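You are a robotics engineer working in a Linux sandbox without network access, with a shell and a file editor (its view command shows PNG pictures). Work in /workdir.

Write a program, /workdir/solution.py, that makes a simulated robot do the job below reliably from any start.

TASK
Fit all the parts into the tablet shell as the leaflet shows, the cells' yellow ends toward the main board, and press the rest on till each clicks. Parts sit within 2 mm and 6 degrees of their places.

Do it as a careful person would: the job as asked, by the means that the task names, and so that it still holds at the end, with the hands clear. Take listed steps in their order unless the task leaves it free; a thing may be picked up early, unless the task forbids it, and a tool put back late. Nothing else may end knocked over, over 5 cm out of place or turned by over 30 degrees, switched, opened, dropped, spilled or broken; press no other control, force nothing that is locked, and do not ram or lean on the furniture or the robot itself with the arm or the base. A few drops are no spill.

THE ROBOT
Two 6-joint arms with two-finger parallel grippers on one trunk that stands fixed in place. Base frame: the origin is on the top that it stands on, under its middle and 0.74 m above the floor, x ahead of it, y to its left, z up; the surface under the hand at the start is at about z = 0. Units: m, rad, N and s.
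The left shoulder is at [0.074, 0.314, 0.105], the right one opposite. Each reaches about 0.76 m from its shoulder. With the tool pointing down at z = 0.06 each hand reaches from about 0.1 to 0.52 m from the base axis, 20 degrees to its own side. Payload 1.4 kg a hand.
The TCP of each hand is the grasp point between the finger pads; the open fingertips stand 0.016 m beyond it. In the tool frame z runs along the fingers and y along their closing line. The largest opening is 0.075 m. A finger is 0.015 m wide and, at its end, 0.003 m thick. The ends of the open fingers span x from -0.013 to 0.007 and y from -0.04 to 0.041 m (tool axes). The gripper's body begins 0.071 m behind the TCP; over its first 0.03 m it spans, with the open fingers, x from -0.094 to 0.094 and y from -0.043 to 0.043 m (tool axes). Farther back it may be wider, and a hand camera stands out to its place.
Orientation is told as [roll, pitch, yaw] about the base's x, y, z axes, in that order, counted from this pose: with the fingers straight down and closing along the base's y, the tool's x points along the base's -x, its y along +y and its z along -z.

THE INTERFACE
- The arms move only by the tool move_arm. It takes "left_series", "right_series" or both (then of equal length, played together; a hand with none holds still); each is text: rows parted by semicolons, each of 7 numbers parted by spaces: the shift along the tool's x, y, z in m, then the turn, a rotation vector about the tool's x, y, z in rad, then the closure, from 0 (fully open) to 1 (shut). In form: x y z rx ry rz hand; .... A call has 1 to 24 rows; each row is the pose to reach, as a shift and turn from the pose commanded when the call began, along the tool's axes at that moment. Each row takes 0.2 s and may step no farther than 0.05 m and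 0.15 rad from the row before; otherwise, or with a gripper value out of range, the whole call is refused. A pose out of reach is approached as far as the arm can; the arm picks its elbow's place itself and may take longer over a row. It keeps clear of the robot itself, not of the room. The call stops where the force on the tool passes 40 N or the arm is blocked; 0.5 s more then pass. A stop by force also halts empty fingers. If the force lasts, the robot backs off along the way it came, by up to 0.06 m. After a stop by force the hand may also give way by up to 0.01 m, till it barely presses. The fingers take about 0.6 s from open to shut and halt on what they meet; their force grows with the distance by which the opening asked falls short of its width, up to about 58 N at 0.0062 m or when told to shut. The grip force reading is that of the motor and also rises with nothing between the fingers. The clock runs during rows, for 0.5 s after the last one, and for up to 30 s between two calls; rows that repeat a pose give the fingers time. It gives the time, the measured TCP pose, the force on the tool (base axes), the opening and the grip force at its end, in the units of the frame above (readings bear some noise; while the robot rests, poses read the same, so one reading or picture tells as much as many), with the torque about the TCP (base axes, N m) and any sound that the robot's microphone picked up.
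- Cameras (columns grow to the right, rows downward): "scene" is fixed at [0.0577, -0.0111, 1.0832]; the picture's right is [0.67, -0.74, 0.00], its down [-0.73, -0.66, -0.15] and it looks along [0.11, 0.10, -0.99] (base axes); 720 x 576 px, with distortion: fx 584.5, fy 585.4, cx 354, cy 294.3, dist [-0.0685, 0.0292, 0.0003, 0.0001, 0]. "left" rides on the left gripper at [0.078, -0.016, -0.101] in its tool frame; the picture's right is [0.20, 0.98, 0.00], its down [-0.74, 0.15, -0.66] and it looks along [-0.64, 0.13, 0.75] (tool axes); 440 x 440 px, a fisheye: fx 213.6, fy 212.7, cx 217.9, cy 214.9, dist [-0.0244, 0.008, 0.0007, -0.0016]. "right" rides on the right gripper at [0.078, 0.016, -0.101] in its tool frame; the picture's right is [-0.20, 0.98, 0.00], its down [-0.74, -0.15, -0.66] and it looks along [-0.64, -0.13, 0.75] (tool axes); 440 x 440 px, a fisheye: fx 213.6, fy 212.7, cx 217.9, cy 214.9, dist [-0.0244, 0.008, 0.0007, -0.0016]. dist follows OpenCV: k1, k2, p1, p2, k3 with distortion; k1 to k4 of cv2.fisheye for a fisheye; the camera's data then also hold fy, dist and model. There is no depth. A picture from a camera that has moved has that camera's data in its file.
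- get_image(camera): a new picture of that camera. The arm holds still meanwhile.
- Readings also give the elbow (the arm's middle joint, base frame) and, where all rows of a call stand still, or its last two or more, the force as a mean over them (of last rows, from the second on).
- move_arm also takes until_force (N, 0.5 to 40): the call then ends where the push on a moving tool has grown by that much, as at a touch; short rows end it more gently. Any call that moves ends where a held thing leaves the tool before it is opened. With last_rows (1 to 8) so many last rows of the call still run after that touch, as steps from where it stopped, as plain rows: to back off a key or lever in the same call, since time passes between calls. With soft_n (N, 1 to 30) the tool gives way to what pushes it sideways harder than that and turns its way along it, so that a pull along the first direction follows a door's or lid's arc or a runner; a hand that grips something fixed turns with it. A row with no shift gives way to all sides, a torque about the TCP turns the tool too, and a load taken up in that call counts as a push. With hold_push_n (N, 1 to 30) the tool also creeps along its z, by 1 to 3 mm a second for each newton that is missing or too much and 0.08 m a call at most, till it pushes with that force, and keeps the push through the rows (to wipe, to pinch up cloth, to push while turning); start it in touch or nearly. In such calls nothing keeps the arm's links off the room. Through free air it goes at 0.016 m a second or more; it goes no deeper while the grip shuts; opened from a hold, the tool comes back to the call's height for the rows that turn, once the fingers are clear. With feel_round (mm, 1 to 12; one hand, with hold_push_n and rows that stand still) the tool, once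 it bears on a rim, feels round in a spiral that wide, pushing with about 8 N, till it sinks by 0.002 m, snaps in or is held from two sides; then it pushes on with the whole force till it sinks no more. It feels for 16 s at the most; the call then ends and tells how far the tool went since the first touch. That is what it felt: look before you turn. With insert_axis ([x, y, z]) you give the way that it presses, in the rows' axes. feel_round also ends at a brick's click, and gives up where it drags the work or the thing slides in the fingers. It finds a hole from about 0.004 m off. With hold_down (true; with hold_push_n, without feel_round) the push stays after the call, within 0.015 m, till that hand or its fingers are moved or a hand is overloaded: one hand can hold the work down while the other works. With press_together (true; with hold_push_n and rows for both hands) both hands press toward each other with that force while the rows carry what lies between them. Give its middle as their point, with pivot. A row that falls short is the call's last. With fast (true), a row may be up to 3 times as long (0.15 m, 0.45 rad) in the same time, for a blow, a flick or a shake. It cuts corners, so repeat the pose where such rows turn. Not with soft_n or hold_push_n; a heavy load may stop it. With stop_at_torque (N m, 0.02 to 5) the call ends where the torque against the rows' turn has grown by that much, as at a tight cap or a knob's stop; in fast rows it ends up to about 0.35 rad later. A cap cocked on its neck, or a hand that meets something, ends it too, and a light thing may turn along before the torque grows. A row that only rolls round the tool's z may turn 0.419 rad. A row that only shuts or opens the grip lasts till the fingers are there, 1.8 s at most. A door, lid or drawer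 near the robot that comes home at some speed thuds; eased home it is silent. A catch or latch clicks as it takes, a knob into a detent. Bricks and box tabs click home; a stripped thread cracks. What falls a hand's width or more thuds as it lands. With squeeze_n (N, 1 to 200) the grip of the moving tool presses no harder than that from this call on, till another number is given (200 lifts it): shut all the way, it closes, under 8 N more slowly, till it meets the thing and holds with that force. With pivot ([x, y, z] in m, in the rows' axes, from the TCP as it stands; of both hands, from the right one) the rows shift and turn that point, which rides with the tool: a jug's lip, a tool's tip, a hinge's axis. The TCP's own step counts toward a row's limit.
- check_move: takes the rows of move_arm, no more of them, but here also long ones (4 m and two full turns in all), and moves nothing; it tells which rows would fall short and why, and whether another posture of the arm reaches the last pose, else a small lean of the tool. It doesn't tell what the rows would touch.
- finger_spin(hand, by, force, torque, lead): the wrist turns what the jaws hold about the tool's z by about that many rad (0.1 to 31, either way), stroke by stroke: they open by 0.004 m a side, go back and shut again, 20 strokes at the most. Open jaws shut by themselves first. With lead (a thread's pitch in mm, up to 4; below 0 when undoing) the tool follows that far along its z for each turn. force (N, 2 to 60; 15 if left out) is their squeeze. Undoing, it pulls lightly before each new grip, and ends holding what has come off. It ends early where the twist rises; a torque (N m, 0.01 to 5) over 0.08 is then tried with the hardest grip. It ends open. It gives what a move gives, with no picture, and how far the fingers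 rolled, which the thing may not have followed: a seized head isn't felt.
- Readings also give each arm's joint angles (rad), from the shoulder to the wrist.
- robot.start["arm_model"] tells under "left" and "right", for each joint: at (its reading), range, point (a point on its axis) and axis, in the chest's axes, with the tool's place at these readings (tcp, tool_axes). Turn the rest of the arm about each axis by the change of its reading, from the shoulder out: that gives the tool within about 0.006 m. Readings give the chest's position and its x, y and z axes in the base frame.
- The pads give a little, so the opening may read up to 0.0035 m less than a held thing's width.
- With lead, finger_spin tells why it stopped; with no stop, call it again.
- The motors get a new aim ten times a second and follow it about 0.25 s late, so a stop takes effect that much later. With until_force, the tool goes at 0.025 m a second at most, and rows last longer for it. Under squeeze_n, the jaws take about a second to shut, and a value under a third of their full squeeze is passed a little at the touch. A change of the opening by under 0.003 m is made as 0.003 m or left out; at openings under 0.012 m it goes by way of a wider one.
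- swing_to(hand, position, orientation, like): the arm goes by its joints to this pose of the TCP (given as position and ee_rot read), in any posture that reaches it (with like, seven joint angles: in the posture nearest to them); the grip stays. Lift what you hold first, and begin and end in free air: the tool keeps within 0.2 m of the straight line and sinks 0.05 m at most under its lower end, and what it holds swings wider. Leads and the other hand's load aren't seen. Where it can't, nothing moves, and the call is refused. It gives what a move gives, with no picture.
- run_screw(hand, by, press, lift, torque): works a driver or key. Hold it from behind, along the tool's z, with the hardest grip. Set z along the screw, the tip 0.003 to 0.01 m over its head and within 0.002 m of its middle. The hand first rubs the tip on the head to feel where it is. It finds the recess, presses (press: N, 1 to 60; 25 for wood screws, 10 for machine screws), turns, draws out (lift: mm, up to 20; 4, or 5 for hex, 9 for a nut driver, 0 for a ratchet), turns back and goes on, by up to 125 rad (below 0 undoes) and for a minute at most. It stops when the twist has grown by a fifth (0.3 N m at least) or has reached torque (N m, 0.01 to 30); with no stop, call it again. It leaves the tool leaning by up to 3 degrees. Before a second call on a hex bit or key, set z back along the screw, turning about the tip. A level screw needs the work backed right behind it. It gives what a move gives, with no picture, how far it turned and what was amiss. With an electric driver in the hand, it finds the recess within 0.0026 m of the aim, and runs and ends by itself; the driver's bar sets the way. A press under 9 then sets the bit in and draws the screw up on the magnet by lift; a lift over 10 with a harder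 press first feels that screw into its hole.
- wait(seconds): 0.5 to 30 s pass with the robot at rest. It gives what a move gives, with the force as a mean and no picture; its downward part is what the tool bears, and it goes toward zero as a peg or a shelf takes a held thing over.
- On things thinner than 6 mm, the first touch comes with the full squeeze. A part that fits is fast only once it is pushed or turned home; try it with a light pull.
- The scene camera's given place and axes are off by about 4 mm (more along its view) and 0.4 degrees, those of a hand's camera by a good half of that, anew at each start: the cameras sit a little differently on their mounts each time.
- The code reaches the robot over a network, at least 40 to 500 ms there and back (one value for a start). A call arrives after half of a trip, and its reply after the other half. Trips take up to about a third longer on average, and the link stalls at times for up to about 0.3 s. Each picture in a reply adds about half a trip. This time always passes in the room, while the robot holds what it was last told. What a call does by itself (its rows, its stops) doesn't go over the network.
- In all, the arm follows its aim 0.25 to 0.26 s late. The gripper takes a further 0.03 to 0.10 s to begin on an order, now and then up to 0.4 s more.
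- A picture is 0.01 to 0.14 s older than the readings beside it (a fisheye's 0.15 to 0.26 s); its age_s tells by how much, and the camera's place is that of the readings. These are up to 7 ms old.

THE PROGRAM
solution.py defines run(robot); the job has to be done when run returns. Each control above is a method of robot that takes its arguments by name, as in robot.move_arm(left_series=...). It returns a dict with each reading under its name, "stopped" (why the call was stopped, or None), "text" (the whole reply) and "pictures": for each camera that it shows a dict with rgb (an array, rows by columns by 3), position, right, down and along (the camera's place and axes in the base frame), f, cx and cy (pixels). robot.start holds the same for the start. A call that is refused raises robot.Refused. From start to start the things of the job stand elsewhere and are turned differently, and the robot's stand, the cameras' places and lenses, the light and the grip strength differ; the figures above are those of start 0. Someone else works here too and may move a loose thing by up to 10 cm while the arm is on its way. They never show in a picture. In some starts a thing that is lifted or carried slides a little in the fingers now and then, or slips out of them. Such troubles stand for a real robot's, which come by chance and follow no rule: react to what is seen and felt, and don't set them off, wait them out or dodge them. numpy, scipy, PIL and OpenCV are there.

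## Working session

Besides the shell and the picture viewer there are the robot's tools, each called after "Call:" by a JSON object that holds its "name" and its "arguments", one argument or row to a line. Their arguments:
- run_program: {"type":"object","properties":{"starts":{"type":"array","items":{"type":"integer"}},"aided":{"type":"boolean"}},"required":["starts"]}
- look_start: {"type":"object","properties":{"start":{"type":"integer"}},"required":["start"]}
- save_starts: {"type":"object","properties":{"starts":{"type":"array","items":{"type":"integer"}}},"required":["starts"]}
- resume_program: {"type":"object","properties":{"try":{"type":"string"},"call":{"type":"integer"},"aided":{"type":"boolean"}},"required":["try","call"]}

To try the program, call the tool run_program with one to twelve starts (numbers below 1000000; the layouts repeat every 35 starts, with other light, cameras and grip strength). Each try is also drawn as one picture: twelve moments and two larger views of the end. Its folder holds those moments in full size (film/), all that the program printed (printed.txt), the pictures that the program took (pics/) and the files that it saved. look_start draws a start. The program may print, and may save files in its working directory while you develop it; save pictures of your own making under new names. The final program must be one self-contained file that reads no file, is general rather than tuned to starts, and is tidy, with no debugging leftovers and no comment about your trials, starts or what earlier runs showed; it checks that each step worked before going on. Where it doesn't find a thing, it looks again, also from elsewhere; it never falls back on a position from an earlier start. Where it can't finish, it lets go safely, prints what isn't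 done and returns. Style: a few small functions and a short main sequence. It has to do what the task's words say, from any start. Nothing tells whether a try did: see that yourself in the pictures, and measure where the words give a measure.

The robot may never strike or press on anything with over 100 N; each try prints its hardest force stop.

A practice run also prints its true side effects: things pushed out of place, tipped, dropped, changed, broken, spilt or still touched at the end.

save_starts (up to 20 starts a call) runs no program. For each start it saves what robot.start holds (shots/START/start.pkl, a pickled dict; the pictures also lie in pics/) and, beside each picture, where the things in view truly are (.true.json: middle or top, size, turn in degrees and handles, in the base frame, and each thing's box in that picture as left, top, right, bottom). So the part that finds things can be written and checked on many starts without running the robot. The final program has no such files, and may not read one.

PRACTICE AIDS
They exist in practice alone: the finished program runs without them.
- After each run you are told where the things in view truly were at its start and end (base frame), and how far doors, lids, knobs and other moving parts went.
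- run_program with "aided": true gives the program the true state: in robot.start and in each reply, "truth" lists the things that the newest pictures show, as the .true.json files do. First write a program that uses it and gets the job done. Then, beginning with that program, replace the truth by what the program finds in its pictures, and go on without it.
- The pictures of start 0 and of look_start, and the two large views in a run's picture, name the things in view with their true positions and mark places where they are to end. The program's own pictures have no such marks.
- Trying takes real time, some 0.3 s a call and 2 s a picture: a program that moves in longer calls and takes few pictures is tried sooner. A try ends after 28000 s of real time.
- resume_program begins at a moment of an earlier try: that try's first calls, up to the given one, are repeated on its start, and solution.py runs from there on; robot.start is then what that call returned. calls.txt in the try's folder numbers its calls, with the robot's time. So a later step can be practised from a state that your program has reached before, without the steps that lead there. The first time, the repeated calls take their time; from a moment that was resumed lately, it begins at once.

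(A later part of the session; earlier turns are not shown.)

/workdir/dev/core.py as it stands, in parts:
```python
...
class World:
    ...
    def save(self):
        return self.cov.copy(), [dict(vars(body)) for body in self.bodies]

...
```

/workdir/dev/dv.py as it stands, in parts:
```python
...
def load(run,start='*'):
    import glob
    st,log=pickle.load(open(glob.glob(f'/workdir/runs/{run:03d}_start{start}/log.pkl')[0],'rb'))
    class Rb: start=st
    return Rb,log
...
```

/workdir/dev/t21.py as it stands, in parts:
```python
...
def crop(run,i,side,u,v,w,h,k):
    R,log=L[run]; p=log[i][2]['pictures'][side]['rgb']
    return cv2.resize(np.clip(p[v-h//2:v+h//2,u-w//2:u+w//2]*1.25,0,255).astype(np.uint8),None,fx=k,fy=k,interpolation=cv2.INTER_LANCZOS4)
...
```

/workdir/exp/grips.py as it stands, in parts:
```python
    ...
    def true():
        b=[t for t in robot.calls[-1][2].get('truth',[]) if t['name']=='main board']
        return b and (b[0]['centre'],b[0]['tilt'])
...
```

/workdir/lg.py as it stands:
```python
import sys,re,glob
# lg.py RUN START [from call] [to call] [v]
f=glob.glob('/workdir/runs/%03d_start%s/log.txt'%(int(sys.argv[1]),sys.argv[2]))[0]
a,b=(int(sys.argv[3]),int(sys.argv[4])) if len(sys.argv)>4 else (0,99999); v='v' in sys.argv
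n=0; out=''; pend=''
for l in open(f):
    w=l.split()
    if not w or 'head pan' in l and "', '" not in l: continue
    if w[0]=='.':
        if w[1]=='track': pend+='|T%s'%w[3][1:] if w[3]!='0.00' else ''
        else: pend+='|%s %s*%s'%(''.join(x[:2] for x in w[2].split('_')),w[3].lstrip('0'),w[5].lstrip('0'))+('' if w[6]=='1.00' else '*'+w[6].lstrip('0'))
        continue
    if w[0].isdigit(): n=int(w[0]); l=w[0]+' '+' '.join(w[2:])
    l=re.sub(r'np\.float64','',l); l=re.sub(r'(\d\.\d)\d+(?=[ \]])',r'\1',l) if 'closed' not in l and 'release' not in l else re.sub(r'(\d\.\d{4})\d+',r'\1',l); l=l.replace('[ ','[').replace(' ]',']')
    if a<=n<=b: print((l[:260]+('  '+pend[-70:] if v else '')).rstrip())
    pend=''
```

```bash
cd /workdir && cat src/p2_shapes.py | cut -c1-170
```

```text
# ---------------------------------------------------------------- shapes (mm), as the leaflet shows them

ALU, PATCH, BLACK, DARK = (130, 130, 137, 35), (88, 88, 93, 12), (38, 38, 40, 10), (55, 54, 54, 12)
WHITE, PAPER, STEEL, MESH = (180, 183, 183, 15), (205, 203, 195, 20), (150, 148, 145, 60), (115, 112, 112, 25)
GOLD, BLUE, GREEN, YELLOW = (190, 160, 70, 40), (35, 50, 100, 20), (35, 85, 55, 18), (205, 160, 45, 20)
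FILM, COPPER, ORANGE, RUBBER = (190, 110, 40, 20), (170, 85, 40, 35), (215, 105, 40, 20), (45, 44, 43, 10)
RIM, VENT = (190, 190, 190, 60), (110, 110, 110, 50)
BOTH = -1, 1

# In the leaflet's order: the places in the shell, whose x runs to the right and y toward the main board.
SEATS = {
    'main board': [(0, 48, 19.3)],
    'charging board': [(0, -67, 18)],
    'cell': [(-40, -14, 18), (40, -14, 18)],
    'motor': [(-99, 0, 18)],
    'large camera': [(-70, 50, 18)],
    'small camera': [(70, 50, 18)],
    'speaker': [(99 * s, 48 * t, 18) for s in BOTH for t in BOTH],
    'long can': [(-24, 54, 21.9)],
    'short can': [(22, 54, 21.9)],
    'long ribbon': [(0, -13.3, 22.9)],
    'short ribbon': [(-40, 25.4, 22.9), (40, 25.4, 22.9)],
    'spreader': [(-3, 54, 23.9)],
}

# The pedestals of the two trays, with the turn (degrees) of what lies on each.
STANDS = {
    'left tray': [('cell', -42, 75, 0), ('cell', 42, 75, 0), *[('speaker', x, -15, 0) for x in (-66, -22, 22, 66)],
                  ('motor', -50, -85, 0), ('large camera', 0, -85, 0), ('small camera', 50, -85, 0)],
    'right tray': [('main board', -22, 92, 0), ('spreader', -25, 38, 0), ('long can', 5, -12, 0),
                   ('short can', -55, -12, 0), ('charging board', -48, -80.5, 180), ('short ribbon', 18, -80.5, 0),
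                   ('short ribbon', 62, -80.5, 0), ('long ribbon', 66, 55, 0)],
}
STREWN = 'main board', 'cell'
SHINY = 'motor', 'large camera', 'small camera', 'long can', 'short can'
SYMMETRY = {'motor': 40, 'large camera': 4, 'small camera': 4, 'main board': 1, 'charging board': 1, 'cell': 1}


def socket(x, y, width, length, bottom, top):
    return [box(x, y, width, length, bottom, top, BLACK), box(x, y, 9.24, 2.08, top, top + .05, GOLD)]


def fence(x, width):
    return [box(x, 5.9, width, 16, 1.36, 2.79, STEEL), box(x, 5.9, width - 4.4, 11.6, 2.79, 2.84, BLACK)]


def lens(width, bottom, top):
    return box(0, 0, width, width, bottom, top, BLACK, BLACK, width / 2)


def plate(y, width, length, top):
    """Polished steel with a bright rim; its sides mirror the ground and don't show."""
    low, high = outline(width, length) + (0, y), outline(width - 1, length - 1) + (0, y)
    return Solid(np.c_[low, [top - .8] * 4], np.c_[high, [top] * 4], STEEL, RIM, 't')


def can(width):
    return [plate(0, width, 16, 2), *[box(s * width / 4, 4 * t, 1.3, 1.3, 2, 2.02, VENT) for s in BOTH for t in BOTH]]


def ribbon(length):
    return [box(0, 0, 10, length - 13, .3, .7, FILM), *[plate(s * (length - 8) / 2, 12, 8, 2) for s in BOTH]]


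SHAPES = {
    'main board': [box(0, 0, 104, 32, 0, 1.36, GREEN), *fence(-24, 30), *fence(22, 22),
                   *[solid for x in (-40, 0, 40) for solid in socket(x, -11.58, 11.77, 5.49, 1.36, 3.78)]],
    'charging board': [box(0, 0, 44, 16, 0, 1.84, BLUE), box(0, -4.5, 8.98, 6.79, 1.84, 4.79, STEEL),
                       *[box(17.93 * s, 0, 6.22, 11.2, 1.84, 4.42, DARK) for s in BOTH],
                       *socket(0, 3.97, 11.78, 5.1, 1.84, 5)],
    'cell': [box(0, 0, 55, 66, 0, 4.87, STEEL, STEEL, edges='b'), box(0, -4.05, 53.97, 56.3, 4.87, 4.92, DARK, DARK),
             box(0, 28.16, 53.54, 8.48, 4.87, 4.97, YELLOW, YELLOW), box(0, -19.48, 53.97, 8.26, 4.87, 4.97, PAPER, PAPER)],
    'motor': [box(0, 0, 12, 12, 0, 4.55, GOLD, radius=6), box(0, 0, 4.99, 4.99, 4.55, 4.85, BLACK, radius=2.495)],
    'large camera': [box(0, 0, 15, 15, 0, 6.08, STEEL, STEEL, edges='t'), lens(11.21, 6.08, 7.59)],
    'small camera': [box(0, 0, 11, 11, 0, 5.04, STEEL, STEEL, edges='t'), lens(7.82, 5.04, 6.66)],
    'speaker': [box(0, 0, 20, 34, 0, 5.52, DARK, BLACK), box(0, 0, 14.4, 20.5, 5.52, 5.57, MESH)],
    'long can': can(30),
    'short can': can(22),
    'long ribbon': ribbon(108),
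    'short ribbon': ribbon(30),
    'spreader': [box(0, 0, 80, 18, 0, 1.1, COPPER)],
}

# Where a part can be gripped: x, y, quarter turns of the hand, width, top of the gripped sides, lowest fingertip.
HANDLES = {
    'main board': [(x, -11.6, quarter, width, 3.8, 1.4) for x in (0, -40, 40) for quarter, width in enumerate((5.5, 11.8))]
                  + [(x, 0, 0, 32, 1.3, -9) for x in (0, -21, 21)],
    'charging board': [(0, 4, 1, 11.8, 5, 1.9)] + [(x, 0, 0, 16, 1.5, -9) for x in (0, -9, 9)],
    'cell': [handle for s in (0, -12, 12) for handle in ((s, 0, 0, 66, 4.8, -9), (0, s, 1, 55, 4.8, -9))],
    'motor': [(0, 0, quarter, 12, 4, 0) for quarter in (0, 1)],
    'large camera': [(0, 0, quarter, 15, 5, 0) for quarter in (0, 1)],
    'small camera': [(0, 0, quarter, 11, 4.5, 0) for quarter in (0, 1)],
    'speaker': [(0, 0, 0, 34, 5.5, -9), (0, 0, 1, 20, 5.5, -9)],
    'long can': [(0, 0, 0, 16, 1.7, -9), (0, 0, 1, 30, 1.7, -9)],
    'short can': [(0, 0, 0, 16, 1.7, -9), (0, 0, 1, 22, 1.7, -9)],
    'long ribbon': [(0, y, 1, 10, .7, -9) for y in (0, -22, 22)] + [(0, 50 * s, 1, 12, 2, -9) for s in BOTH],
    'short ribbon': [(0, 0, 1, 10, .7, -9), (0, 0, 0, 30, 2, -9), (0, -11, 1, 12, 2, -9), (0, 11, 1, 12, 2, -9)],
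    'spreader': [(x, 0, 0, 18, 1, -9) for x in (0, -16, 16, -31, 31)],
}


def extent(name):
    return np.concatenate([solid.corners for solid in SHAPES[name]]).max(0)[:2] / MM


def guides(name, x, y):
    """The mark on the shell's floor under a part, and the angles at its corners."""
    half = extent(name).round(1)
    (a, b), (along, across), top = half + .35, np.minimum(7, .6 * half), 21.1 if name == 'main board' else 20
    solids = [box(x, y, *(2 * half - 2), 18, 18.05, PATCH)]
    for s, t in itertools.product(BOTH, BOTH):
        solids += [box(x + s * (a + .75 - along / 2), y + t * (b + .75), along + 1.5, 1.5, 18, top, BLACK, BLACK, edges='t'),
                   box(x + s * (a + .75), y + t * (b - across / 2), 1.5, across, 18, top, BLACK, BLACK, edges='t')]
    return solids


def shell_shape():
    solids = [box(0, 0, 275, 139, 0, 10, DARK, edges='t'), box(0, 0, 244, 164, 16, 18, ALU, radius=10, edges='')]
    for s in BOTH:
        solids += [box(120.75 * s, 0, 2.5, 144, 16, 21.6, ALU, edges='t'), box(0, 80.75 * s, 224, 2.5, 16, 21.6, ALU, edges='t')]
        solids += [box(128 * s, 45 * t, 12, 30, 10, 20, ORANGE, edges='t') for t in BOTH]
    solids += [box(x, 48, 8, 28, 18, 19.3, ALU) for x in (-44, 0, 44)]
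    return solids + [solid for name in SEATS for x, y, z in SEATS[name] if z < 20 for solid in guides(name, x, y)]


def tray_shape(stands):
    return [box(0, 0, 170, 236, 0, 5.21, WHITE, radius=6.36, edges='t'),
            *[box(x, y, *(2 * extent(name).round(1) - 6), 5.21, 12, WHITE) for name, x, y, _ in stands]]


def finger_shape(side):
    cuts = [(-5.3, 5.35, .3, 2.75, -.8), (-16.7, 5.45, .2, 5.05, -13.9), (-30.1, 5.7, 1.1, 7.5, -28.2), (-42.4, 5.9, 4.2, 28.5, -78.8)]
    rings = [np.c_[outline(x1 - x0, y1 - y0) + ((x0 + x1) / 2, side * (y0 + y1) / 2), [z] * 4] for x0, x1, y0, y1, z in cuts]
    shape = [Solid(low, high, RUBBER, RUBBER, edges) for high, low, edges in zip(rings, rings[1:], ('tv', 'v', 'v'))]
    for solid in shape:
        solid.face[:] = 0
    shape[-1].edges[:, 0] = shape[-1].edges.mean(1)
    return shape


SHAPES.update({name: tray_shape(stands) for name, stands in STANDS.items()}, shell=shell_shape())
```

Call:
{"name": "run_program", "arguments": {
  "starts": [344,345,346,347,348,349,351,352],
  "aided": true
}}

```text
start 344: the program ran to its end; ended at 865 s after 752 calls; force stops 0; side effects: none; picture: runs/049_start344/film.png
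truly, at the start (base frame, m): battery cell middle [0.462, 0.245, 0.009], turned 96.0 degrees; battery cell middle [0.283, 0.326, 0.006], turned 77.0 degrees; main board middle [0.259, -0.454, 0.013], turned -175.0 degrees; short ribbon middle [0.193, -0.375, 0.013], turned -105.0 degrees; short ribbon middle [0.182, -0.418, 0.013], turned -105.0 degrees; speaker box middle [0.328, 0.216, 0.015], turned -88.0 degrees; speaker box middle [0.33, 0.172, 0.015], turned -88.0 degrees; speaker box middle [0.331, 0.128, 0.015], turned -88.0 degrees; speaker box middle [0.332, 0.084, 0.015], turned -88.0 degrees; large camera middle [0.26, 0.148, 0.015], turned -88.0 degrees; vibration motor middle [0.259, 0.198, 0.014], turned -88.0 degrees; charging board middle [0.21, -0.312, 0.014], turned 75.0 degrees; long ribbon middle [0.311, -0.458, 0.014], turned -105.0 degrees; long shield can middle [0.262, -0.38, 0.013], turned -105.0 degrees; short shield can middle [0.278, -0.322, 0.013], turned -105.0 degrees; copper heat spreader middle [0.318, -0.364, 0.013], turned -105.0 degrees
truly, at the end (base frame, m): battery cell middle [0.301, -0.15, 0.02], turned -90.0 degrees; battery cell middle [0.301, -0.07, 0.02], turned -90.0 degrees; main board middle [0.363, -0.11, 0.021], turned -90.0 degrees; short ribbon middle [0.34, -0.15, 0.024], turned -91.0 degrees; short ribbon middle [0.341, -0.07, 0.024], turned -90.0 degrees; speaker box middle [0.363, -0.209, 0.021], turned -89.0 degrees; speaker box middle [0.267, -0.209, 0.021], turned -91.0 degrees; speaker box middle [0.363, -0.011, 0.021], turned -90.0 degrees; speaker box middle [0.267, -0.011, 0.021], turned -90.0 degrees; large camera middle [0.365, -0.04, 0.021], turned -90.0 degrees; small camera middle [0.365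, -0.18, 0.02], turned -91.0 degrees; vibration motor middle [0.315, -0.011, 0.02], turned -90.0 degrees; charging board middle [0.248, -0.11, 0.02], turned -90.0 degrees; long ribbon middle [0.302, -0.11, 0.024], turned -90.0 degrees; short shield can middle [0.369, -0.132, 0.023], turned -91.0 degrees; copper heat spreader middle [0.369, -0.107, 0.024], turned -90.0 degrees

start 345: the program ran to its end; ended at 1041 s after 698 calls; force stops 0; side effects: none; picture: runs/049_start345/film.png
truly, at the start (base frame, m): battery cell middle [0.142, 0.164, 0.002], turned 6.0 degrees; battery cell middle [0.144, 0.402, 0.006], turned -171.0 degrees; main board middle [0.145, -0.061, 0.005], turned -168.0 degrees; short ribbon middle [0.201, -0.169, 0.013], turned -94.0 degrees; short ribbon middle [0.198, -0.213, 0.013], turned -94.0 degrees; speaker box middle [0.253, 0.438, 0.015], turned -73.0 degrees; speaker box middle [0.266, 0.396, 0.015], turned -73.0 degrees; speaker box middle [0.279, 0.354, 0.015], turned -73.0 degrees; speaker box middle [0.292, 0.312, 0.015], turned -73.0 degrees; large camera middle [0.206, 0.355, 0.015], turned -73.0 degrees; small camera middle [0.22, 0.307, 0.015], turned -73.0 degrees; vibration motor middle [0.191, 0.403, 0.014], turned -73.0 degrees; charging board middle [0.206, -0.103, 0.014], turned 86.0 degrees; long ribbon middle [0.332, -0.227, 0.013], turned -94.0 degrees; long shield can middle [0.27, -0.161, 0.013], turned -94.0 degrees; short shield can middle [0.274, -0.101, 0.013], turned -94.0 degrees
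truly, at the end (base frame, m): battery cell middle [0.301, 0.05, 0.02], turned -90.0 degrees; battery cell middle [0.301, 0.13, 0.02], turned -90.0 degrees; main board middle [0.363, 0.09, 0.021], turned -90.0 degrees; short ribbon middle [0.341, 0.13, 0.024], turned -91.0 degrees; short ribbon middle [0.34, 0.05, 0.024], turned -90.0 degrees; speaker box middle [0.363, -0.009, 0.021], turned -90.0 degrees; speaker box middle [0.267, -0.009, 0.021], turned -90.0 degrees; speaker box middle [0.363, 0.189, 0.021], turned -90.0 degrees; speaker box middle [0.267, 0.189, 0.021], turned -90.0 degrees; large camera middle [0.365, 0.16, 0.021], turned -90.0 degrees; small camera middle [0.365, 0.02, 0.02], turned -90.0 degrees; vibration motor middle [0.315, 0.189, 0.02], turned -90.0 degrees; charging board middle [0.248, 0.09, 0.02], turned -90.0 degrees; long ribbon middle [0.302, 0.09, 0.024], turned -90.0 degrees; copper heat spreader middle [0.369, 0.093, 0.024], turned -90.0 degrees

start 346: the program ran to its end; ended at 1013 s after 745 calls; force stops 0; side effects: none; picture: runs/049_start346/film.png
truly, at the start (base frame, m): battery cell middle [0.152, 0.151, 0.002], turned 46.0 degrees; battery cell middle [0.206, -0.052, 0.006], turned -159.0 degrees; main board middle [0.302, -0.382, 0.013], turned -93.0 degrees; short ribbon middle [0.256, -0.405, 0.013], turned -64.0 degrees; short ribbon middle [0.275, -0.445, 0.013], turned -65.0 degrees; speaker box middle [0.337, 0.252, 0.015], turned -87.0 degrees; speaker box middle [0.339, 0.208, 0.015], turned -87.0 degrees; speaker box middle [0.342, 0.164, 0.015], turned -87.0 degrees; speaker box middle [0.344, 0.12, 0.015], turned -87.0 degrees; large camera middle [0.271, 0.182, 0.015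], turned -87.0 degrees; small camera middle [0.273, 0.132, 0.015], turned -87.0 degrees; vibration motor middle [0.268, 0.232, 0.014], turned -87.0 degrees; charging board middle [0.228, -0.346, 0.014], turned 116.0 degrees; long ribbon middle [0.399, -0.39, 0.013], turned -64.0 degrees; long shield can middle [0.312, -0.364, 0.014], turned -64.0 degrees; short shield can middle [0.286, -0.31, 0.013], turned -64.0 degrees
truly, at the end (base frame, m): battery cell middle [0.301, -0.1, 0.02], turned -90.0 degrees; battery cell middle [0.301, -0.02, 0.02], turned -90.0 degrees; main board middle [0.363, -0.06, 0.021], turned -90.0 degrees; short ribbon middle [0.341, -0.02, 0.024], turned -90.0 degrees; short ribbon middle [0.34, -0.1, 0.024], turned -90.0 degrees; speaker box middle [0.267, 0.039, 0.021], turned -91.0 degrees; speaker box middle [0.363, 0.039, 0.021], turned -90.0 degrees; speaker box middle [0.267, -0.159, 0.021], turned -90.0 degrees; speaker box middle [0.363, -0.159, 0.021], turned -91.0 degrees; large camera middle [0.365, 0.01, 0.021], turned -91.0 degrees; small camera middle [0.365, -0.13, 0.02], turned -90.0 degrees; vibration motor middle [0.315, 0.039, 0.02], turned -87.0 degrees; charging board middle [0.248, -0.06, 0.02], turned -90.0 degrees; long ribbon middle [0.302, -0.06, 0.024], turned -90.0 degrees; copper heat spreader middle [0.369, -0.057, 0.024], turned -90.0 degrees

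start 347: the program ran to its end; ended at 997 s after 720 calls; force stops 0; side effects: none; picture: runs/049_start347/film.png
truly, at the start (base frame, m): battery cell middle [0.473, -0.105, 0.002], turned 154.0 degrees; battery cell middle [0.126, -0.026, 0.005], turned 161.0 degrees; main board middle [0.047, -0.603, 0.002], turned -97.0 degrees; short ribbon middle [0.269, -0.676, 0.013], turned -93.0 degrees; short ribbon middle [0.267, -0.72, 0.013], turned -93.0 degrees; speaker box middle [0.246, -0.056, 0.015], turned -100.0 degrees; speaker box middle [0.238, -0.099, 0.015], turned -100.0 degrees; speaker box middle [0.231, -0.143, 0.015], turned -100.0 degrees; speaker box middle [0.224, -0.186, 0.015], turned -100.0 degrees; large camera middle [0.166, -0.109, 0.015], turned -100.0 degrees; small camera middle [0.157, -0.158, 0.015], turned -100.0 degrees; vibration motor middle [0.174, -0.06, 0.014], turned -100.0 degrees; charging board middle [0.273, -0.61, 0.014], turned 87.0 degrees; long ribbon middle [0.402, -0.731, 0.013], turned -93.0 degrees; long shield can middle [0.338, -0.667, 0.013], turned -93.0 degrees; short shield can middle [0.341, -0.607, 0.013], turned -93.0 degrees
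truly, at the end (base frame, m): battery cell middle [0.301, -0.45, 0.02], turned -90.0 degrees; battery cell middle [0.301, -0.37, 0.02], turned -90.0 degrees; main board middle [0.363, -0.41, 0.021], turned -90.0 degrees; short ribbon middle [0.34, -0.37, 0.024], turned -91.0 degrees; short ribbon middle [0.34, -0.45, 0.024], turned -91.0 degrees; speaker box middle [0.267, -0.311, 0.021], turned -90.0 degrees; speaker box middle [0.363, -0.311, 0.021], turned -89.0 degrees; speaker box middle [0.267, -0.509, 0.021], turned -90.0 degrees; speaker box middle [0.363, -0.509, 0.021], turned -90.0 degrees; large camera middle [0.365, -0.34, 0.021], turned -90.0 degrees; small camera middle [0.365, -0.48, 0.02], turned -90.0 degrees; vibration motor middle [0.315, -0.311, 0.02], turned -90.0 degrees; charging board middle [0.248, -0.41, 0.02], turned -90.0 degrees; long ribbon middle [0.302, -0.41, 0.024], turned -90.0 degrees; copper heat spreader middle [0.369, -0.407, 0.024], turned -90.0 degrees

start 348: the program ran to its end; ended at 1408 s after 859 calls; force stops 0; side effects: none; picture: runs/049_start348/film.png
truly, at the start (base frame, m): battery cell middle [0.492, 0.298, 0.005], turned 152.0 degrees; battery cell middle [0.245, 0.445, 0.006], turned 67.0 degrees; main board middle [0.166, -0.383, 0.002], turned 52.0 degrees; short ribbon middle [0.241, -0.278, 0.013], turned -92.0 degrees; short ribbon middle [0.239, -0.322, 0.013], turned -92.0 degrees; speaker box middle [0.327, 0.31, 0.015], turned -88.0 degrees; speaker box middle [0.329, 0.266, 0.015], turned -88.0 degrees; speaker box middle [0.33, 0.222, 0.015], turned -88.0 degrees; speaker box middle [0.332, 0.178, 0.015], turned -88.0 degrees; large camera middle [0.26, 0.241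, 0.015], turned -88.0 degrees; small camera middle [0.261, 0.191, 0.015], turned -88.0 degrees; vibration motor middle [0.258, 0.291, 0.014], turned -88.0 degrees; charging board middle [0.244, -0.212, 0.014], turned 88.0 degrees; long ribbon middle [0.374, -0.332, 0.013], turned -92.0 degrees; long shield can middle [0.309, -0.268, 0.013], turned -92.0 degrees; short shield can middle [0.312, -0.208, 0.013], turned -92.0 degrees
truly, at the end (base frame, m): battery cell middle [0.301, 0.03, 0.02], turned -90.0 degrees; battery cell middle [0.301, -0.05, 0.02], turned -90.0 degrees; main board middle [0.363, -0.01, 0.021], turned -90.0 degrees; short ribbon middle [0.34, 0.03, 0.024], turned -89.0 degrees; short ribbon middle [0.34, -0.05, 0.024], turned -89.0 degrees; speaker box middle [0.363, -0.109, 0.021], turned -90.0 degrees; speaker box middle [0.267, -0.109, 0.021], turned -90.0 degrees; speaker box middle [0.363, 0.089, 0.021], turned -90.0 degrees; speaker box middle [0.267, 0.089, 0.021], turned -90.0 degrees; large camera middle [0.365, 0.06, 0.021], turned -89.0 degrees; small camera middle [0.365, -0.08, 0.02], turned -91.0 degrees; vibration motor middle [0.315, 0.089, 0.02], turned -90.0 degrees; charging board middle [0.248, -0.01, 0.02], turned -90.0 degrees; long ribbon middle [0.302, -0.01, 0.024], turned -90.0 degrees; long shield can middle [0.369, 0.014, 0.023], turned -90.0 degrees; short shield can middle [0.369, -0.032, 0.023], turned -90.0 degrees

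start 349: the program ran to its end; ended at 1162 s after 768 calls; force stops 0; side effects: none; picture: runs/049_start349/film.png
truly, at the start (base frame, m): battery cell middle [0.161, 0.47, 0.002], turned 97.0 degrees; battery cell middle [0.393, 0.375, 0.014], turned -106.0 degrees; main board middle [0.411, -0.326, 0.002], turned -25.0 degrees; short ribbon middle [0.255, -0.183, 0.013], turned -84.0 degrees; short ribbon middle [0.26, -0.227, 0.013], turned -84.0 degrees; speaker box middle [0.319, 0.402, 0.015], turned -88.0 degrees; speaker box middle [0.321, 0.358, 0.015], turned -88.0 degrees; speaker box middle [0.323, 0.314, 0.015], turned -88.0 degrees; speaker box middle [0.325, 0.27, 0.015], turned -88.0 degrees; large camera middle [0.252, 0.333, 0.015], turned -88.0 degrees; small camera middle [0.254, 0.283, 0.015], turned -88.0 degrees; vibration motor middle [0.25, 0.383, 0.014], turned -88.0 degrees; charging board middle [0.248, -0.117, 0.014], turned 96.0 degrees; long ribbon middle [0.395, -0.216, 0.013], turned -84.0 degrees; long shield can middle [0.322, -0.163, 0.013], turned -84.0 degrees; short shield can middle [0.315, -0.103, 0.013], turned -84.0 degrees
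truly, at the end (base frame, m): battery cell middle [0.301, 0.05, 0.02], turned -90.0 degrees; battery cell middle [0.301, 0.13, 0.02], turned -90.0 degrees; main board middle [0.363, 0.09, 0.021], turned -90.0 degrees; short ribbon middle [0.34, 0.13, 0.024], turned -90.0 degrees; short ribbon middle [0.341, 0.05, 0.024], turned -89.0 degrees; speaker box middle [0.363, 0.189, 0.021], turned -90.0 degrees; speaker box middle [0.267, 0.189, 0.021], turned -90.0 degrees; speaker box middle [0.267, -0.009, 0.021], turned -91.0 degrees; speaker box middle [0.363, -0.009, 0.021], turned -90.0 degrees; large camera middle [0.365, 0.16, 0.021], turned -90.0 degrees; small camera middle [0.365, 0.02, 0.02], turned -90.0 degrees; vibration motor middle [0.315, 0.189, 0.02], turned -89.0 degrees; charging board middle [0.248, 0.09, 0.02], turned -90.0 degrees; long ribbon middle [0.302, 0.09, 0.024], turned -90.0 degrees; copper heat spreader middle [0.369, 0.093, 0.024], turned -90.0 degrees

start 351: the program ran to its end; ended at 956 s after 761 calls; force stops 0; side effects: none; picture: runs/049_start351/film.png
truly, at the start (base frame, m): battery cell middle [0.285, 0.42, 0.006], turned -137.0 degrees; battery cell middle [0.139, -0.042, 0.002], turned 135.0 degrees; main board middle [0.17, -0.222, 0.002], turned -104.0 degrees; short ribbon middle [0.262, -0.29, 0.013], turned -88.0 degrees; short ribbon middle [0.264, -0.334, 0.013], turned -88.0 degrees; speaker box middle [0.32, 0.311, 0.015], turned -90.0 degrees; speaker box middle [0.32, 0.267, 0.015], turned -90.0 degrees; speaker box middle [0.32, 0.223, 0.015], turned -90.0 degrees; speaker box middle [0.32, 0.179, 0.015], turned -90.0 degrees; large camera middle [0.25, 0.245, 0.015],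 turned -90.0 degrees; small camera middle [0.25, 0.195, 0.015], turned -90.0 degrees; vibration motor middle [0.25, 0.295, 0.014], turned -90.0 degrees; charging board middle [0.259, -0.224, 0.014], turned 92.0 degrees; long ribbon middle [0.399, -0.332, 0.013], turned -88.0 degrees; long shield can middle [0.329, -0.274, 0.013], turned -88.0 degrees; short shield can middle [0.327, -0.214, 0.013], turned -88.0 degrees
truly, at the end (base frame, m): battery cell middle [0.301, 0.03, 0.02], turned -90.0 degrees; battery cell middle [0.301, -0.05, 0.02], turned -90.0 degrees; main board middle [0.363, -0.01, 0.021], turned -90.0 degrees; short ribbon middle [0.341, -0.05, 0.024], turned -91.0 degrees; short ribbon middle [0.34, 0.03, 0.024], turned -91.0 degrees; speaker box middle [0.363, -0.109, 0.021], turned -90.0 degrees; speaker box middle [0.267, -0.109, 0.021], turned -90.0 degrees; speaker box middle [0.363, 0.089, 0.021], turned -90.0 degrees; speaker box middle [0.267, 0.089, 0.021], turned -90.0 degrees; large camera middle [0.365, 0.06, 0.021], turned -89.0 degrees; small camera middle [0.365, -0.08, 0.02], turned -90.0 degrees; vibration motor middle [0.315, 0.089, 0.02], turned -91.0 degrees; charging board middle [0.248, -0.01, 0.02], turned -90.0 degrees; long ribbon middle [0.302, -0.01, 0.024], turned -90.0 degrees; long shield can middle [0.369, 0.014, 0.023], turned -90.0 degrees; short shield can middle [0.369, -0.032, 0.023], turned -90.0 degrees

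start 352: the program ran to its end; ended at 980 s after 759 calls; force stops 0; side effects: none; picture: runs/049_start352/film.png
truly, at the start (base frame, m): battery cell middle [0.534, 0.239, 0.002], turned -27.0 degrees; battery cell middle [0.167, -0.095, 0.002], turned 63.0 degrees; main board middle [0.166, -0.223, 0.002], turned -139.0 degrees; short ribbon middle [0.221, -0.433, 0.013], turned -87.0 degrees; short ribbon middle [0.223, -0.477, 0.013], turned -87.0 degrees; speaker box middle [0.256, 0.247, 0.015], turned -101.0 degrees; speaker box middle [0.248, 0.204, 0.015], turned -101.0 degrees; speaker box middle [0.239, 0.161, 0.015], turned -101.0 degrees; speaker box middle [0.231, 0.118, 0.015], turned -101.0 degrees; large camera middle [0.175, 0.196, 0.015], turned -101.0 degrees; small camera middle [0.165, 0.147, 0.015], turned -101.0 degrees; vibration motor middle [0.184, 0.245, 0.014], turned -101.0 degrees; charging board middle [0.218, -0.367, 0.014], turned 93.0 degrees; long ribbon middle [0.358, -0.475, 0.013], turned -87.0 degrees; long shield can middle [0.288, -0.417, 0.013], turned -87.0 degrees; short shield can middle [0.285, -0.357, 0.013], turned -87.0 degrees
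truly, at the end (base frame, m): battery cell middle [0.301, -0.15, 0.02], turned -90.0 degrees; battery cell middle [0.301, -0.07, 0.02], turned -90.0 degrees; main board middle [0.363, -0.11, 0.021], turned -90.0 degrees; short ribbon middle [0.341, -0.15, 0.024], turned -89.0 degrees; short ribbon middle [0.34, -0.07, 0.024], turned -91.0 degrees; speaker box middle [0.363, -0.209, 0.021], turned -90.0 degrees; speaker box middle [0.267, -0.209, 0.021], turned -90.0 degrees; speaker box middle [0.363, -0.011, 0.021], turned -90.0 degrees; speaker box middle [0.267, -0.011, 0.021], turned -90.0 degrees; large camera middle [0.365, -0.04, 0.021], turned -90.0 degrees; small camera middle [0.365, -0.18, 0.02], turned -90.0 degrees; vibration motor middle [0.315, -0.011, 0.02], turned -90.0 degrees; charging board middle [0.248, -0.11, 0.02], turned -90.0 degrees; long ribbon middle [0.302, -0.11, 0.024], turned -90.0 degrees; copper heat spreader middle [0.369, -0.107, 0.024], turned -90.0 degrees
```

```bash
cd /workdir; for s in 344 345 346 347 348 349 351 352; do echo -n "$s:$(grep -c DONE runs/049_start$s/log.txt) "; done; echo; python3 ls.py 049 | cut -c1-330
```

```text
344:17 345:17 346:17 347:17 348:17 349:17 351:17 352:17 
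344 | 58:chbo R6 cd | 403:sp L4 cd | 462:sp L5 cd | 710:sp R2 cdP+ END752
345 | 241:smca L2 cds b !reach | 270:smca fspP+ | 658:sp L5 cdP+ END698
346 | 130:ce R3 !reach | 208:laca L1 cdspP+ | 435:sp R5 cdppppspP+ | 706:sp R3 cdpP+ END745
347 | 15:mabo R2 R2 cdpP+ | 125:ce R5 cd | 243:smca R1 c !left | 293:sp R1 cdspppppP+ | 358:sp R1 cdppppppP+ | 562:lori R8 cdP+ | 686:sp R3 cdP+ END720
348 | 44:mabo R8 cdpP+ | 130:ce L4 c !left LOST | 155:ce L8 c !left LOST | 176:ce L5 c !left | 192:ce L5 L4 cd+ | 335:smca L3 cdpppppppps~pP+ | 534:sp L4 cdppppppP+ | 604:loca R2 cdsspP+ | 821:sp R2 cdP+ END859
349 | 24:mabo R7 cd | 504:shca L3 cdsssP+ | 724:sp L5 cdP+ END768
351 | 25:mabo R3 !chk R4 cdpP+ | 112:ce R2 c !left LOST | 159:ce L2 c !left | 184:ce L2 c f movedd+ | 448:sp L4 cdppppspP+ | 715:sp R3 cdP+ END761
352 | 133:ce L6 L4 cd+ | 377:sp L4 cd | 398:sp R2 cdspP+ | 465:sp L5 cd | 712:sp R2 cdpP+ END759
```

```bash
cd /workdir && python3 lg.py 049 348 128 215 | cut -c1-170; echo; python3 lg.py 049 351 110 225 | cut -c1-170
```

```text
130 DONE charging board [0.0 -0.0 -0.0 0.0 0.0 0.0]
130 PART cell 0
130 plan 4.8 left lean 0.0 (1, 0, np.False_) False [-40. -14. 18.]
141 miss [-0.1 -1.3 4.0 16.9 -4.1 1.] 0.74
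143 miss [-0.6 -0.9 2.8 4.1 -1.9 1.5] 0.74
145 miss [0.0 0.8 -3.7 -4.6 1.7 1.1] 0.78
147 miss [-0.3 -0.2 -1.1 -1.7 2.4 0.9] 0.71
148 closed 0.0545 [0.04 0.65 -0.33 -1.24 0.06 -3.06] plan z 0.8 [1.2 0.2 2.7]
149 clasp [-0. -0.3 0.5 1.9 -0.4 0.2]
151 ! move_arm ['stopped in row 9 (left hand): the held thing left the tool; the commanded pose is now the measured one']
152 drop False
155 shifted [-27.3 -20.6 -3.2 -23.0 -285.1 -128.1]
155 lies [-222.0 163.9 -9.1 -227.0 -222.7 -1557.0]
155 PART cell 1
155 plan 8.2 left lean 0.3 (5, 2, np.True_) True [40. -14. 18.]
163 miss [-0.0 1.2 0.7 -8.8 2.4 -5.7] 0.68
165 miss [-0.5 0.5 1.8 -5.3 2.2 -5.1] 0.70
168 closed 0.0545 [-3.04 0.89 -0.31 19.02 16.7 -1.7] plan z 2.5 [1.1 0.8 4.6]
169 clasp [0.0 0.6 -0.3 -27.8 -17.3 -4.8]
172 ! move_arm ['stopped in row 18 (left hand): the held thing left the tool; the commanded pose is now the measured one']
173 drop False
176 shifted [4.1 -12.5 0.1 -23.2 11.5 -2.4]
176 lies [-137.7 118.9 -8.9 -400.4 -2.1 -2927.1]
176 PART cell 2
176 plan 5.3 left lean 0.0 (0, 2, np.False_) False [-120. -139.9 0.]
183 miss [-0.8 0.1 1.1 8.7 -2.5 0.5] 0.86
185 miss [-0.9 -0.6 0.2 4.2 1.6 0.3] 0.83
186 closed 0.0655 [-0.9 1.63 -2.69 5.23 -4.11 -1.01] plan z 0.3 [-0.5 0. 2.]
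187 clasp [0.7 -0.0 2.6 -10.3 3.1 -4.7]
188 ! move_arm ['stopped in row 4 (left hand): the held thing left the tool; the commanded pose is now the measured one']
192 lies [-137.6 117.8 -8.8 -414.0 25.6 -2933.6]
192 PART cell 3
192 plan 5.7 left lean -0.1 (1, 2, np.False_) False [-120. -139.9 0.]
196 shifted [-9.9 -3.3 0.6 1.1 39.4 -124.3]
196 plan 4.9 left lean 0.2 (0, 0, np.True_) False [-40. -14. 18.]
203 miss [0.6 -1.2 -1.8 5.9 -1.9 4.4] 0.54
205 miss [-0.0 -0.0 -0.3 3.4 -4.1 1.1] 0.52
206 closed 0.0655 [-0.59 0.96 -1.46 -0.62 1.99 -0.4] plan z 0.8 [-1.1 -0.6 2.]
207 clasp [0.8 -0.0 1.4 2.0 0.4 -1.9]
211 in hand [0.81 -0.04 1.43 6.63 -3.69 -3.32] release 0.0033 0.66
213 miss [-0.0 0.3 -1.0 -5.8 -0.2 0.8] 0.58
215 miss [-0.4 -0.1 -0.5 1.5 -0.7 -0.9] 0.64

112 DONE charging board [0.0 -0.0 -0.0 0.0 -0.3 -1.8]
112 PART cell 0
112 plan 2.3 right lean 0.0 (0, 2, np.False_) False [40. -14. 18.]
120 miss [0.7 -0.2 0.4 5.8 -9.8 -5.0] 0.85
122 miss [0.4 -0.5 0.1 3.8 -3.6 -4.9] 0.77
123 closed 0.0653 [0.47 -0.15 -0.11 1.46 1.77 3.15] plan z 0.3 [-0.5 -0.2 3.3]
124 clasp [-0.6 -0.0 0.2 -2.8 -2.1 -3.3]
126 ! move_arm ['stopped in row 1 (right hand): the held thing left the tool; the commanded pose is now the measured one']
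127 drop False
130 lies [-6.3 -160.7 -17.9 0.6 -1.1 -2363.7]
130 PART cell 1
130 plan 2.3 right lean 0.0 (0, 2, np.False_) False [40. -14. 18.]
137 miss [-1.0 -1.6 3.0 10.6 -7.5 -2.5] 0.82
139 miss [0.2 1.6 -1.8 -6.2 -1.9 0.4] 0.84
141 miss [0.5 -0.3 0.4 3.6 1.8 -4.8] 0.82
143 miss [-0.6 0.0 -1.1 -2.4 -1.3 0.6] 0.82
144 closed 0.0653 [-0.76 0.74 -0.06 2.94 2.19 -0.45] plan z 0.5 [0.7 0.9 2.1]
145 clasp [1.1 -0.0 0.1 -1.9 -1.4 1.]
149 in hand [1.07 -0.02 0.26 2.15 -13.35 1.37] release 0.0033 0.64
151 miss [-1.0 -0.4 0.2 0.4 -2.4 2.9] 0.71
153 miss [-0.1 -0.7 0.6 -0.5 0.6 2.1] 0.57
155 miss [0.1 0.3 -0.9 -2.7 2.3 -2.4] 0.77
155 drop [0.1 0.3 2.3 -2.7 2.3 -2.4]
158 lies [-0.0 -0.3 0.2 -4.1 -9.0 0.8]
159 DONE cell [-0.1 -0.2 -0.0 0.0 -0.4 1.3]
159 PART cell 0
159 plan 2.7 left lean 0.0 (1, 0, np.False_) True [-40. -14. 18.]
169 miss [-0.7 -3.2 2.7 12.6 -4.1 9.5] 0.82
171 miss [1.8 -2.8 1.0 8.1 0.0 1.7] 0.79
173 miss [1.7 -0.6 0.5 1.9 1.2 -1.1] 0.77
175 miss [0.1 -0.1 -0.2 0.6 0.8 -1.5] 0.80
177 miss [0.2 -0.5 0.1 3.0 2.7 3.5] 0.80
180 closed 0.0545 [1.19 -0.45 -3.96 -3.52 -2.34 5.43] plan z 1.1 [1.6 -0.7 7.4]
181 clasp [0.0 -0.8 3.2 7.5 -10.0 11.6]
183 ! swing_to ['stopped (left hand): the held thing left the tool; the commanded pose is now the measured one']
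184 lies [-389.8 -17.4 -14.5 -32.7 55.9 -794.3]
184 PART cell 1
184 plan 2.9 left lean 0.0 (3, 0, np.False_) False [-40. -14. 18.]
191 miss [-0.6 1.7 -0.1 -5.7 -7.7 -9.4] 0.73
193 miss [0.0 0.5 0.9 0.2 -7.0 -1.3] 0.74
195 miss [-0.2 2.1 -0.6 -6.9 -8.0 -2.8] 0.67
197 miss [0.6 0.0 1.0 1.9 4.9 -0.1] 0.73
198 closed 0.0545 [1.02 -0.46 -1.33 -8.74 -3.32 4.17] plan z 0.3 [-0.4 -1. -0.1]
199 clasp [0. 0.3 1.3 8.6 4.4 -1.1]
202 found shell score 0.8 [308.2 -31.6 -0.2] -89.10249388975404
202 moved shell
202 in hand [0.03 0.35 1.31 5.99 5.84 1.52] release 0.0033 0.79
204 miss [-0.8 2.1 1.9 9.5 2.9 6.5] 0.78
206 miss [-0.1 1.5 0.8 8.0 2.1 3.8] 0.76
208 miss [1.2 -0.0 -0.5 -0.8 -3.7 -1.3] 0.69
210 miss [-0.2 -0.1 -0.6 0.3 3.5 -1.5] 0.71
210 drop [-0.2 -0.1 2.7 0.3 3.5 -1.5]
213 lies [0.0 -0.2 0.4 -3.8 -1.3 -3.2]
214 DONE cell [-0.0 -0.2 -0.1 -0.5 0.1 -0.9]
214 PART motor 0
214 plan 1.8 left lean 0.0 (0, 0, np.False_) False [-99. 0. 18.]
221 miss [1.8 -0.3 0.1 7.5 0.6 -4.5] 0.60
223 miss [0.8 -0.4 0.1 1.1 1.5 -3.2] 0.71
225 miss [-0.2 -0.7 -0.9 -2.0 0.4 0.3] 0.58
```

```bash
cd /workdir && python3 lg.py 049 351 0 40 | cut -c1-170 | head -24; awk '/ 199 /{f=1} / 206 /{f=0} f' runs/049_start351/log.txt | cut -c1-120 | head -20; echo; python3 lg.py 049 347 293 420 | cut -c1-150 | grep -v miss
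```

```text
5 found shell score 0.9 [318.3 3.3 0.0] -90.10040783781267
6 scene [320.5 1.8 0.0] -90.0761673192766
7 found left tray score 0.9 [343.4 257.0 -0.1] -89.9893505990642
7 found right tray score 0.8 [349.9 -258.0 -0.1] -87.63651835755617
7 settled [-4.7 -0.4]
7 found cell score 0.8 [149.0 -31.7 0.0] 134.56340700004458
7 settled [-21.4 -19.9]
7 found main board score 0.9 [179.7 -211.2 -0.1] -104.17151119388284
25 settled [-26.7 -33.9]
25 found cell score 0.8 [292.4 428.8 0.1] -136.63861153764717
25 PART main board 0
25 plan 3.7 right lean 0.0 (0, 2, np.False_) True [0. 48. 19.3]
26 ! check_move ["right hand would fall short: row 8 (row 8: the arm would meet the robot's body; short by 0.0 m and 0.0 rad; another posture of the arm reaches the last 
26 plan 4.3 right lean -0.1 (2, 2, np.False_) True [0. 48. 19.3]
33 miss [-1.7 -0.2 -2.0 -5.1 -7.8 -9.0] 0.56
35 miss [0.6 0.3 0.7 -8.5 0.5 -1.5] 0.57
37 miss [-0.7 -0.5 -0.1 -2.2 -2.8 4.0] 0.64
40 closed 0.005 [-1.83 1.29 0.82 6.14 4.8 1.55] plan z 1.9 [1.8 0.8 6.5]
 199  275    clasp [ 0.    0.33  1.36  8.69  4.44 -1.1 ]
            . track shell 0.24 652
            . match shell 0.86 859 1.00 1.00 308 -32
            . match shell 0.86 859 1.00 1.00 308 -32
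            . match shell 0.86 859 1.00 1.00 308 -32
 202  281 found shell score 0.86 [308.23 -31.64  -0.22] -89.10249388975404
 202  281    moved shell
            . track shell 0.94 554
            . match cell 0.80 88 0.99 0.99 324 69
 202  281    in hand [0.03 0.35 1.31 5.99 5.84 1.52] release 0.0033 0.79
            . track shell 0.90 703
            . match cell 0.79 88 1.00 0.97 310 39
 204  287    miss [-0.89  2.14  1.9   9.52  2.9   6.5 ] 0.78
            . track shell 0.89 700
            . match cell 0.78 88 0.98 0.99 310 38

293 DONE small camera [0.0 -0.0 -0. 0.0 0.0 -0.3]
293 PART speaker 0
293 plan 1.8 right lean 0.0 (1, 0, np.False_) False [-99. -48. 18.]
307 closed 0.0192 [1.11 -1.01 -2.21 -5.15 -4.83 4.28] plan z 1.0 [-0.9 -1.3 0.7]
308 clasp [0.1 0.7 2.6 2.5 11.8 0.9]
311 in hand [0.19 0.73 2.52 4.96 16.86 1.31] release 0.0033 0.85
315 drop [0.4 0.0 3.2 -1.0 -1.6 -3.9]
318 lies [0.4 -1.6 0.4 -5.5 -4.8 4.1]
319 centre [0.4 -1.6 0.] right (0, 2, np.False_) False
327 squeezed 36.4 -0.5 [-1.2 -0.5 1.0 -2.2 -4.2 -3.7]
331 centred [0.1 -0.2 1.8 -25.5 0.1 3.7]
336 laid [0. -0.0 1.5 -22.3 1.1 9.4]
340 press (0, 0) 13 [-2.2 1.8 13.6] []
341 press (0, 0) 22 [-2.4 1.4 22.1] []
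342 press (0, 0) 30 [-5. 3.3 30.8] []
343 press (0, 0) 30 [-4.5 3.1 29.2] []
350 laid [-0.3 -0.0 1.0 -7.8 12.1 9.2]
354 press (0, 0) 13 [-0.3 1. 12.7] []
355 press (0, 0) 22 [-2.8 1.7 22.6] ['snap']
358 DONE speaker [-0.2 0.0 0.0 0.2 -0.0 1.8]
358 PART speaker 0
358 plan 1.8 right lean 0.0 (1, 0, np.False_) False [-99. 48. 18.]
371 closed 0.0192 [-0.53 1.42 0.77 -0.12 0.38 1.07] plan z 1.0 [0. 0.7 -0.7]
372 clasp [0.1 -1.3 -0.7 1.8 8.1 1.3]
375 in hand [0.23 -1.4 -0.81 12.17 14.02 3.12] release 0.0033 0.93
381 drop [-0.3 0.3 2.7 -2.2 -3.1 0.6]
384 lies [0.1 0.0 1.2 -11.7 -3.4 18.5]
388 laid [0.2 0.0 1.3 -12.0 -3.5 23.4]
392 press (0, 0) 13 [0.5 0.6 12.] []
393 press (0, 0) 22 [-0.9 -0.1 21.7] []
394 press (0, 0) 30 [-2.8 0.3 28.] []
395 press (0, 0) 30 [-2.9 -0.6 29.8] []
403 laid [0.1 0.0 1.6 -17.4 -10.0 21.2]
407 press (0, 0) 13 [0.7 0.1 12.6] []
408 press (0, 0) 22 [-1.3 0.5 21.1] []
409 press (0, 0) 30 [-2.6 0.5 28.2] ['snap']
413 DONE speaker [0.1 0.1 0.0 -0.3 -0.1 4.3]
413 PART speaker 0
413 plan 1.8 right lean 0.0 (1, 0, np.False_) False [99. -48. 18.]
```

```bash
cd /workdir && ls -d runs/*start326* runs/04[0-3]* 2>/dev/null | tr '\n' ' '; ls runs/039_start326/pics | head -40 | grep png | tr '\n' ' '; python3 ls.py 039 326 | cut -c1-600; python3 lg.py 039 326 0 75 | cut -c1-150; ls exp; python3 - <<'EOF'
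import json,glob
for f in glob.glob('/workdir/shots/*/pics/000_scene.true.json'):
    s=int(f.split('/')[3])
    if s%35==11:
        d=json.load(open(f)); print(s,[t for t in (d if isinstance(d,list) else d['things']) if 'board' in t['name']])
EOF
```

```text
runs/039_start326 runs/040_start326 runs/040_start326 runs/040_start361 runs/040_start396 runs/041_start326 runs/041_start326 runs/041_start361 runs/042_start326 runs/042_start326 runs/042_start361 runs/043_start326 runs/043_start326 runs/043_start361 000_left.png 000_right.png 000_scene.png 002_left.png 004_right.png 005_scene.png 006_scene.png 007_scene.png 014_right.png 017_right.png 021_right.png 025_right.png 031_right.png 034_right.png 037_right.png 039_right.png 045_right.png 048_right.png 050_right.png 053_right.png 326 | 21:mabo R2 cdppppsppppppppspppp | 158:mabo R2 cdppppppppsppppppppspppppppp | 305:mabo R2 cdppppsppppspppppppp | 444:mabo R2 cdppppspp !forcespppppppp | 578:mabo R2 cdppppsppppppppspppppppp | 719:mabo R2 cdppppsppppppppspppppppp | 850:mabo R2 cdppppppppsppppppppspppppppp | 995:mabo R2 cdppppsppppppppspppppppp | 1138:mabo R2 cdppppsppppppppspppp | 1268:mabo R2 cdppppsppppppppspppp | 1400:mabo R2 cdppppppppsppppspppppppp | 1539:mabo R2 cdppppsppppppppspppppppp | 1676:mabo R2 cdppppsppppspppppppp | 1811:mabo R2 cdppppppppsppppppppspppp | 1958:mabo R2 cdppppsppppppppspppppppp END2109
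5 found shell score 0.9 [324.4 -210.3 0.0] -89.7535601453383
6 scene [324.7 -210.1 0.0] -89.76090504594218
7 found left tray score 0.9 [240.8 78.2 -0.1] -101.22399985241921
7 found right tray score 0.7 [268.2 -467.8 -0.0] -93.2905405798654
7 settled [11.0 192.7]
7 found cell score 0.8 [378.4 76.7 5.9] 71.73287399696729
7 settled [12.9 14.5]
7 found cell score 0.6 [429.3 174.5 0.0] -93.4189414553792
21 settled [107.3 -139.7]
21 found main board score 0.7 [153.4 -446.5 7.7] 47.301188800847754
21 PART main board 0
21 plan 2.5 right lean 0.0 (6, 2, np.False_) False [0. 48. 19.3]
29 miss [-0.0 -1.1 0.5 -0.3 2.1 6.8] 0.90
31 miss [0.1 -0.4 0.4 0.6 3.4 3.3] 0.88
32 closed 0.0315 [0.12 -0.22 -0.83 1.06 0.44 1.72] plan z -2.9 [0.7 -0.3 1.]
33 clasp [-0.3 0.0 1.1 -0.8 0.2 0.1]
37 in hand [-0.37 0.04 1.13 0.41 -0.93 0.1] release 0.0039 0.72
39 miss [-0.5 -0.1 0.0 6. 0.3 4.3] 0.70
41 miss [-0.0 -0.9 0.4 -0.2 1.5 1.2] 0.68
43 miss [-0.3 1.1 0.5 2.5 -1.1 0.6] 0.71
45 miss [-0.2 0.9 0.5 2.7 -1.7 -0.0] 0.71
47 miss [-1.3 -0.2 0.3 -0.0 6.8 3.7] 0.72
49 miss [-0.4 0.0 0.4 3.8 1.6 -5.7] 0.68
49 drop [-0.4 0.0 4.4 3.8 1.6 -5.7]
52 lies [-0.6 -0.0 1.0 -6.3 -8.6 -7.8]
57 laid [-0.5 0.0 1.0 -4.7 -10.4 -9.2]
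61 laid [-0.3 -0.0 1.3 -8.7 -12.2 -8.8]
63 miss [-0.8 1.7 -0.5 -2.5 -1.1 -1.6] 0.58
65 miss [-0.2 -0.1 0.6 -1.2 5.7 -2.8] 0.61
67 press (-44, 4) 13 [-0.8 1.1 11.2] []
68 press (-44, 4) 22 [-1.9 0.7 21.] []
69 press (-44, 4) 30 [-4.9 0.1 27.1] []
70 press (-44, 4) 30 [-5.9 -0.8 31.2] []
75 centre [-0.0 -0.0 0.] right (6, 2, np.False_) False
common.py
e1.py
e2.py
e3.py
e4.py
e5.py
e6.py
flat.py
grips.py
hop.py
lab.py
late.py
main.py
near.py
reach.py
scrape.py
shove.py
skew.py
slips.py
tangle.py
two.py
11 [{'name': 'main board', 'centre': [0.141, -0.447, 0.009], 'size': [0.104, 0.032, 0.003], 'yaw': 47.0, 'tilt': 10, 'foot_top_z': [0.0, 0.019], 'box': [460, 187, 490, 203]}, {'name': 'charging board', 'centre': [0.179, -0.416, 0.015], 'size': [0.044, 0.016, 0.005], 'yaw': 87.0, 'tilt': 10, 'foot_top_z': [0.012, 0.019], 'box': [452, 183, 471, 201]}]
```

```bash
cd /workdir && cat exp/scrape.py | head -70; python3 - <<'EOF'
from PIL import Image
ims=[Image.open('/workdir/runs/039_start326/pics/%s_right.png'%k).convert('RGB') for k in ('025','031','037','053')]
out=Image.new('RGB',(1200,1000))
for i,im in enumerate(ims):
    out.paste(im.crop((100,60,340,260)).resize((600,500),Image.LANCZOS),(i%2*600,i//2*500))
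out.save('/workdir/v/a.png')
EOF
```

```text
def job(robot):
    global free_seats
    bench=Bench(robot); bench.survey()
    main,charging=[[p for p in bench.parts if p.name==n][0] for n in ('main board','charging board')]
    way=approach(bench,main); arm=way.arm
    rel=charging.seen_from(main); note('rel',twist(rel)*1e3)
    rims=[flat(0,.067,.0216),flat(.107,0,.0216,-np.pi/2)]
    free_seats=lambda bench,part:[rim@inv(flat(*rel[:2,3],0,heading(rel))) for rim in rims]
    way=approach(bench,main); arm=way.arm; target=way.target
    out=(bench.shell.pose()@target@flat(yaw=heading(rel)))[:3,1]
    assert pick(bench,main,way)
    charging.put(main,rel,[1,1,1,50,50,30])
    note('placed',place(bench,main,way)); note('rel',twist(charging.local)*1e3)
    arm.go(bench.shell.pose()@target@inv(main.local))
    arm.grip(0,40)
    arm.push(4); note('down',arm.force,offset(bench,main,target)); arm.view()
    for k in range(5):
        ok=arm.push(4,out*.012,10); note('pull',ok,arm.force,arm.width,offset(bench,main,target)); arm.view()
    arm.ease(); arm.view()
```

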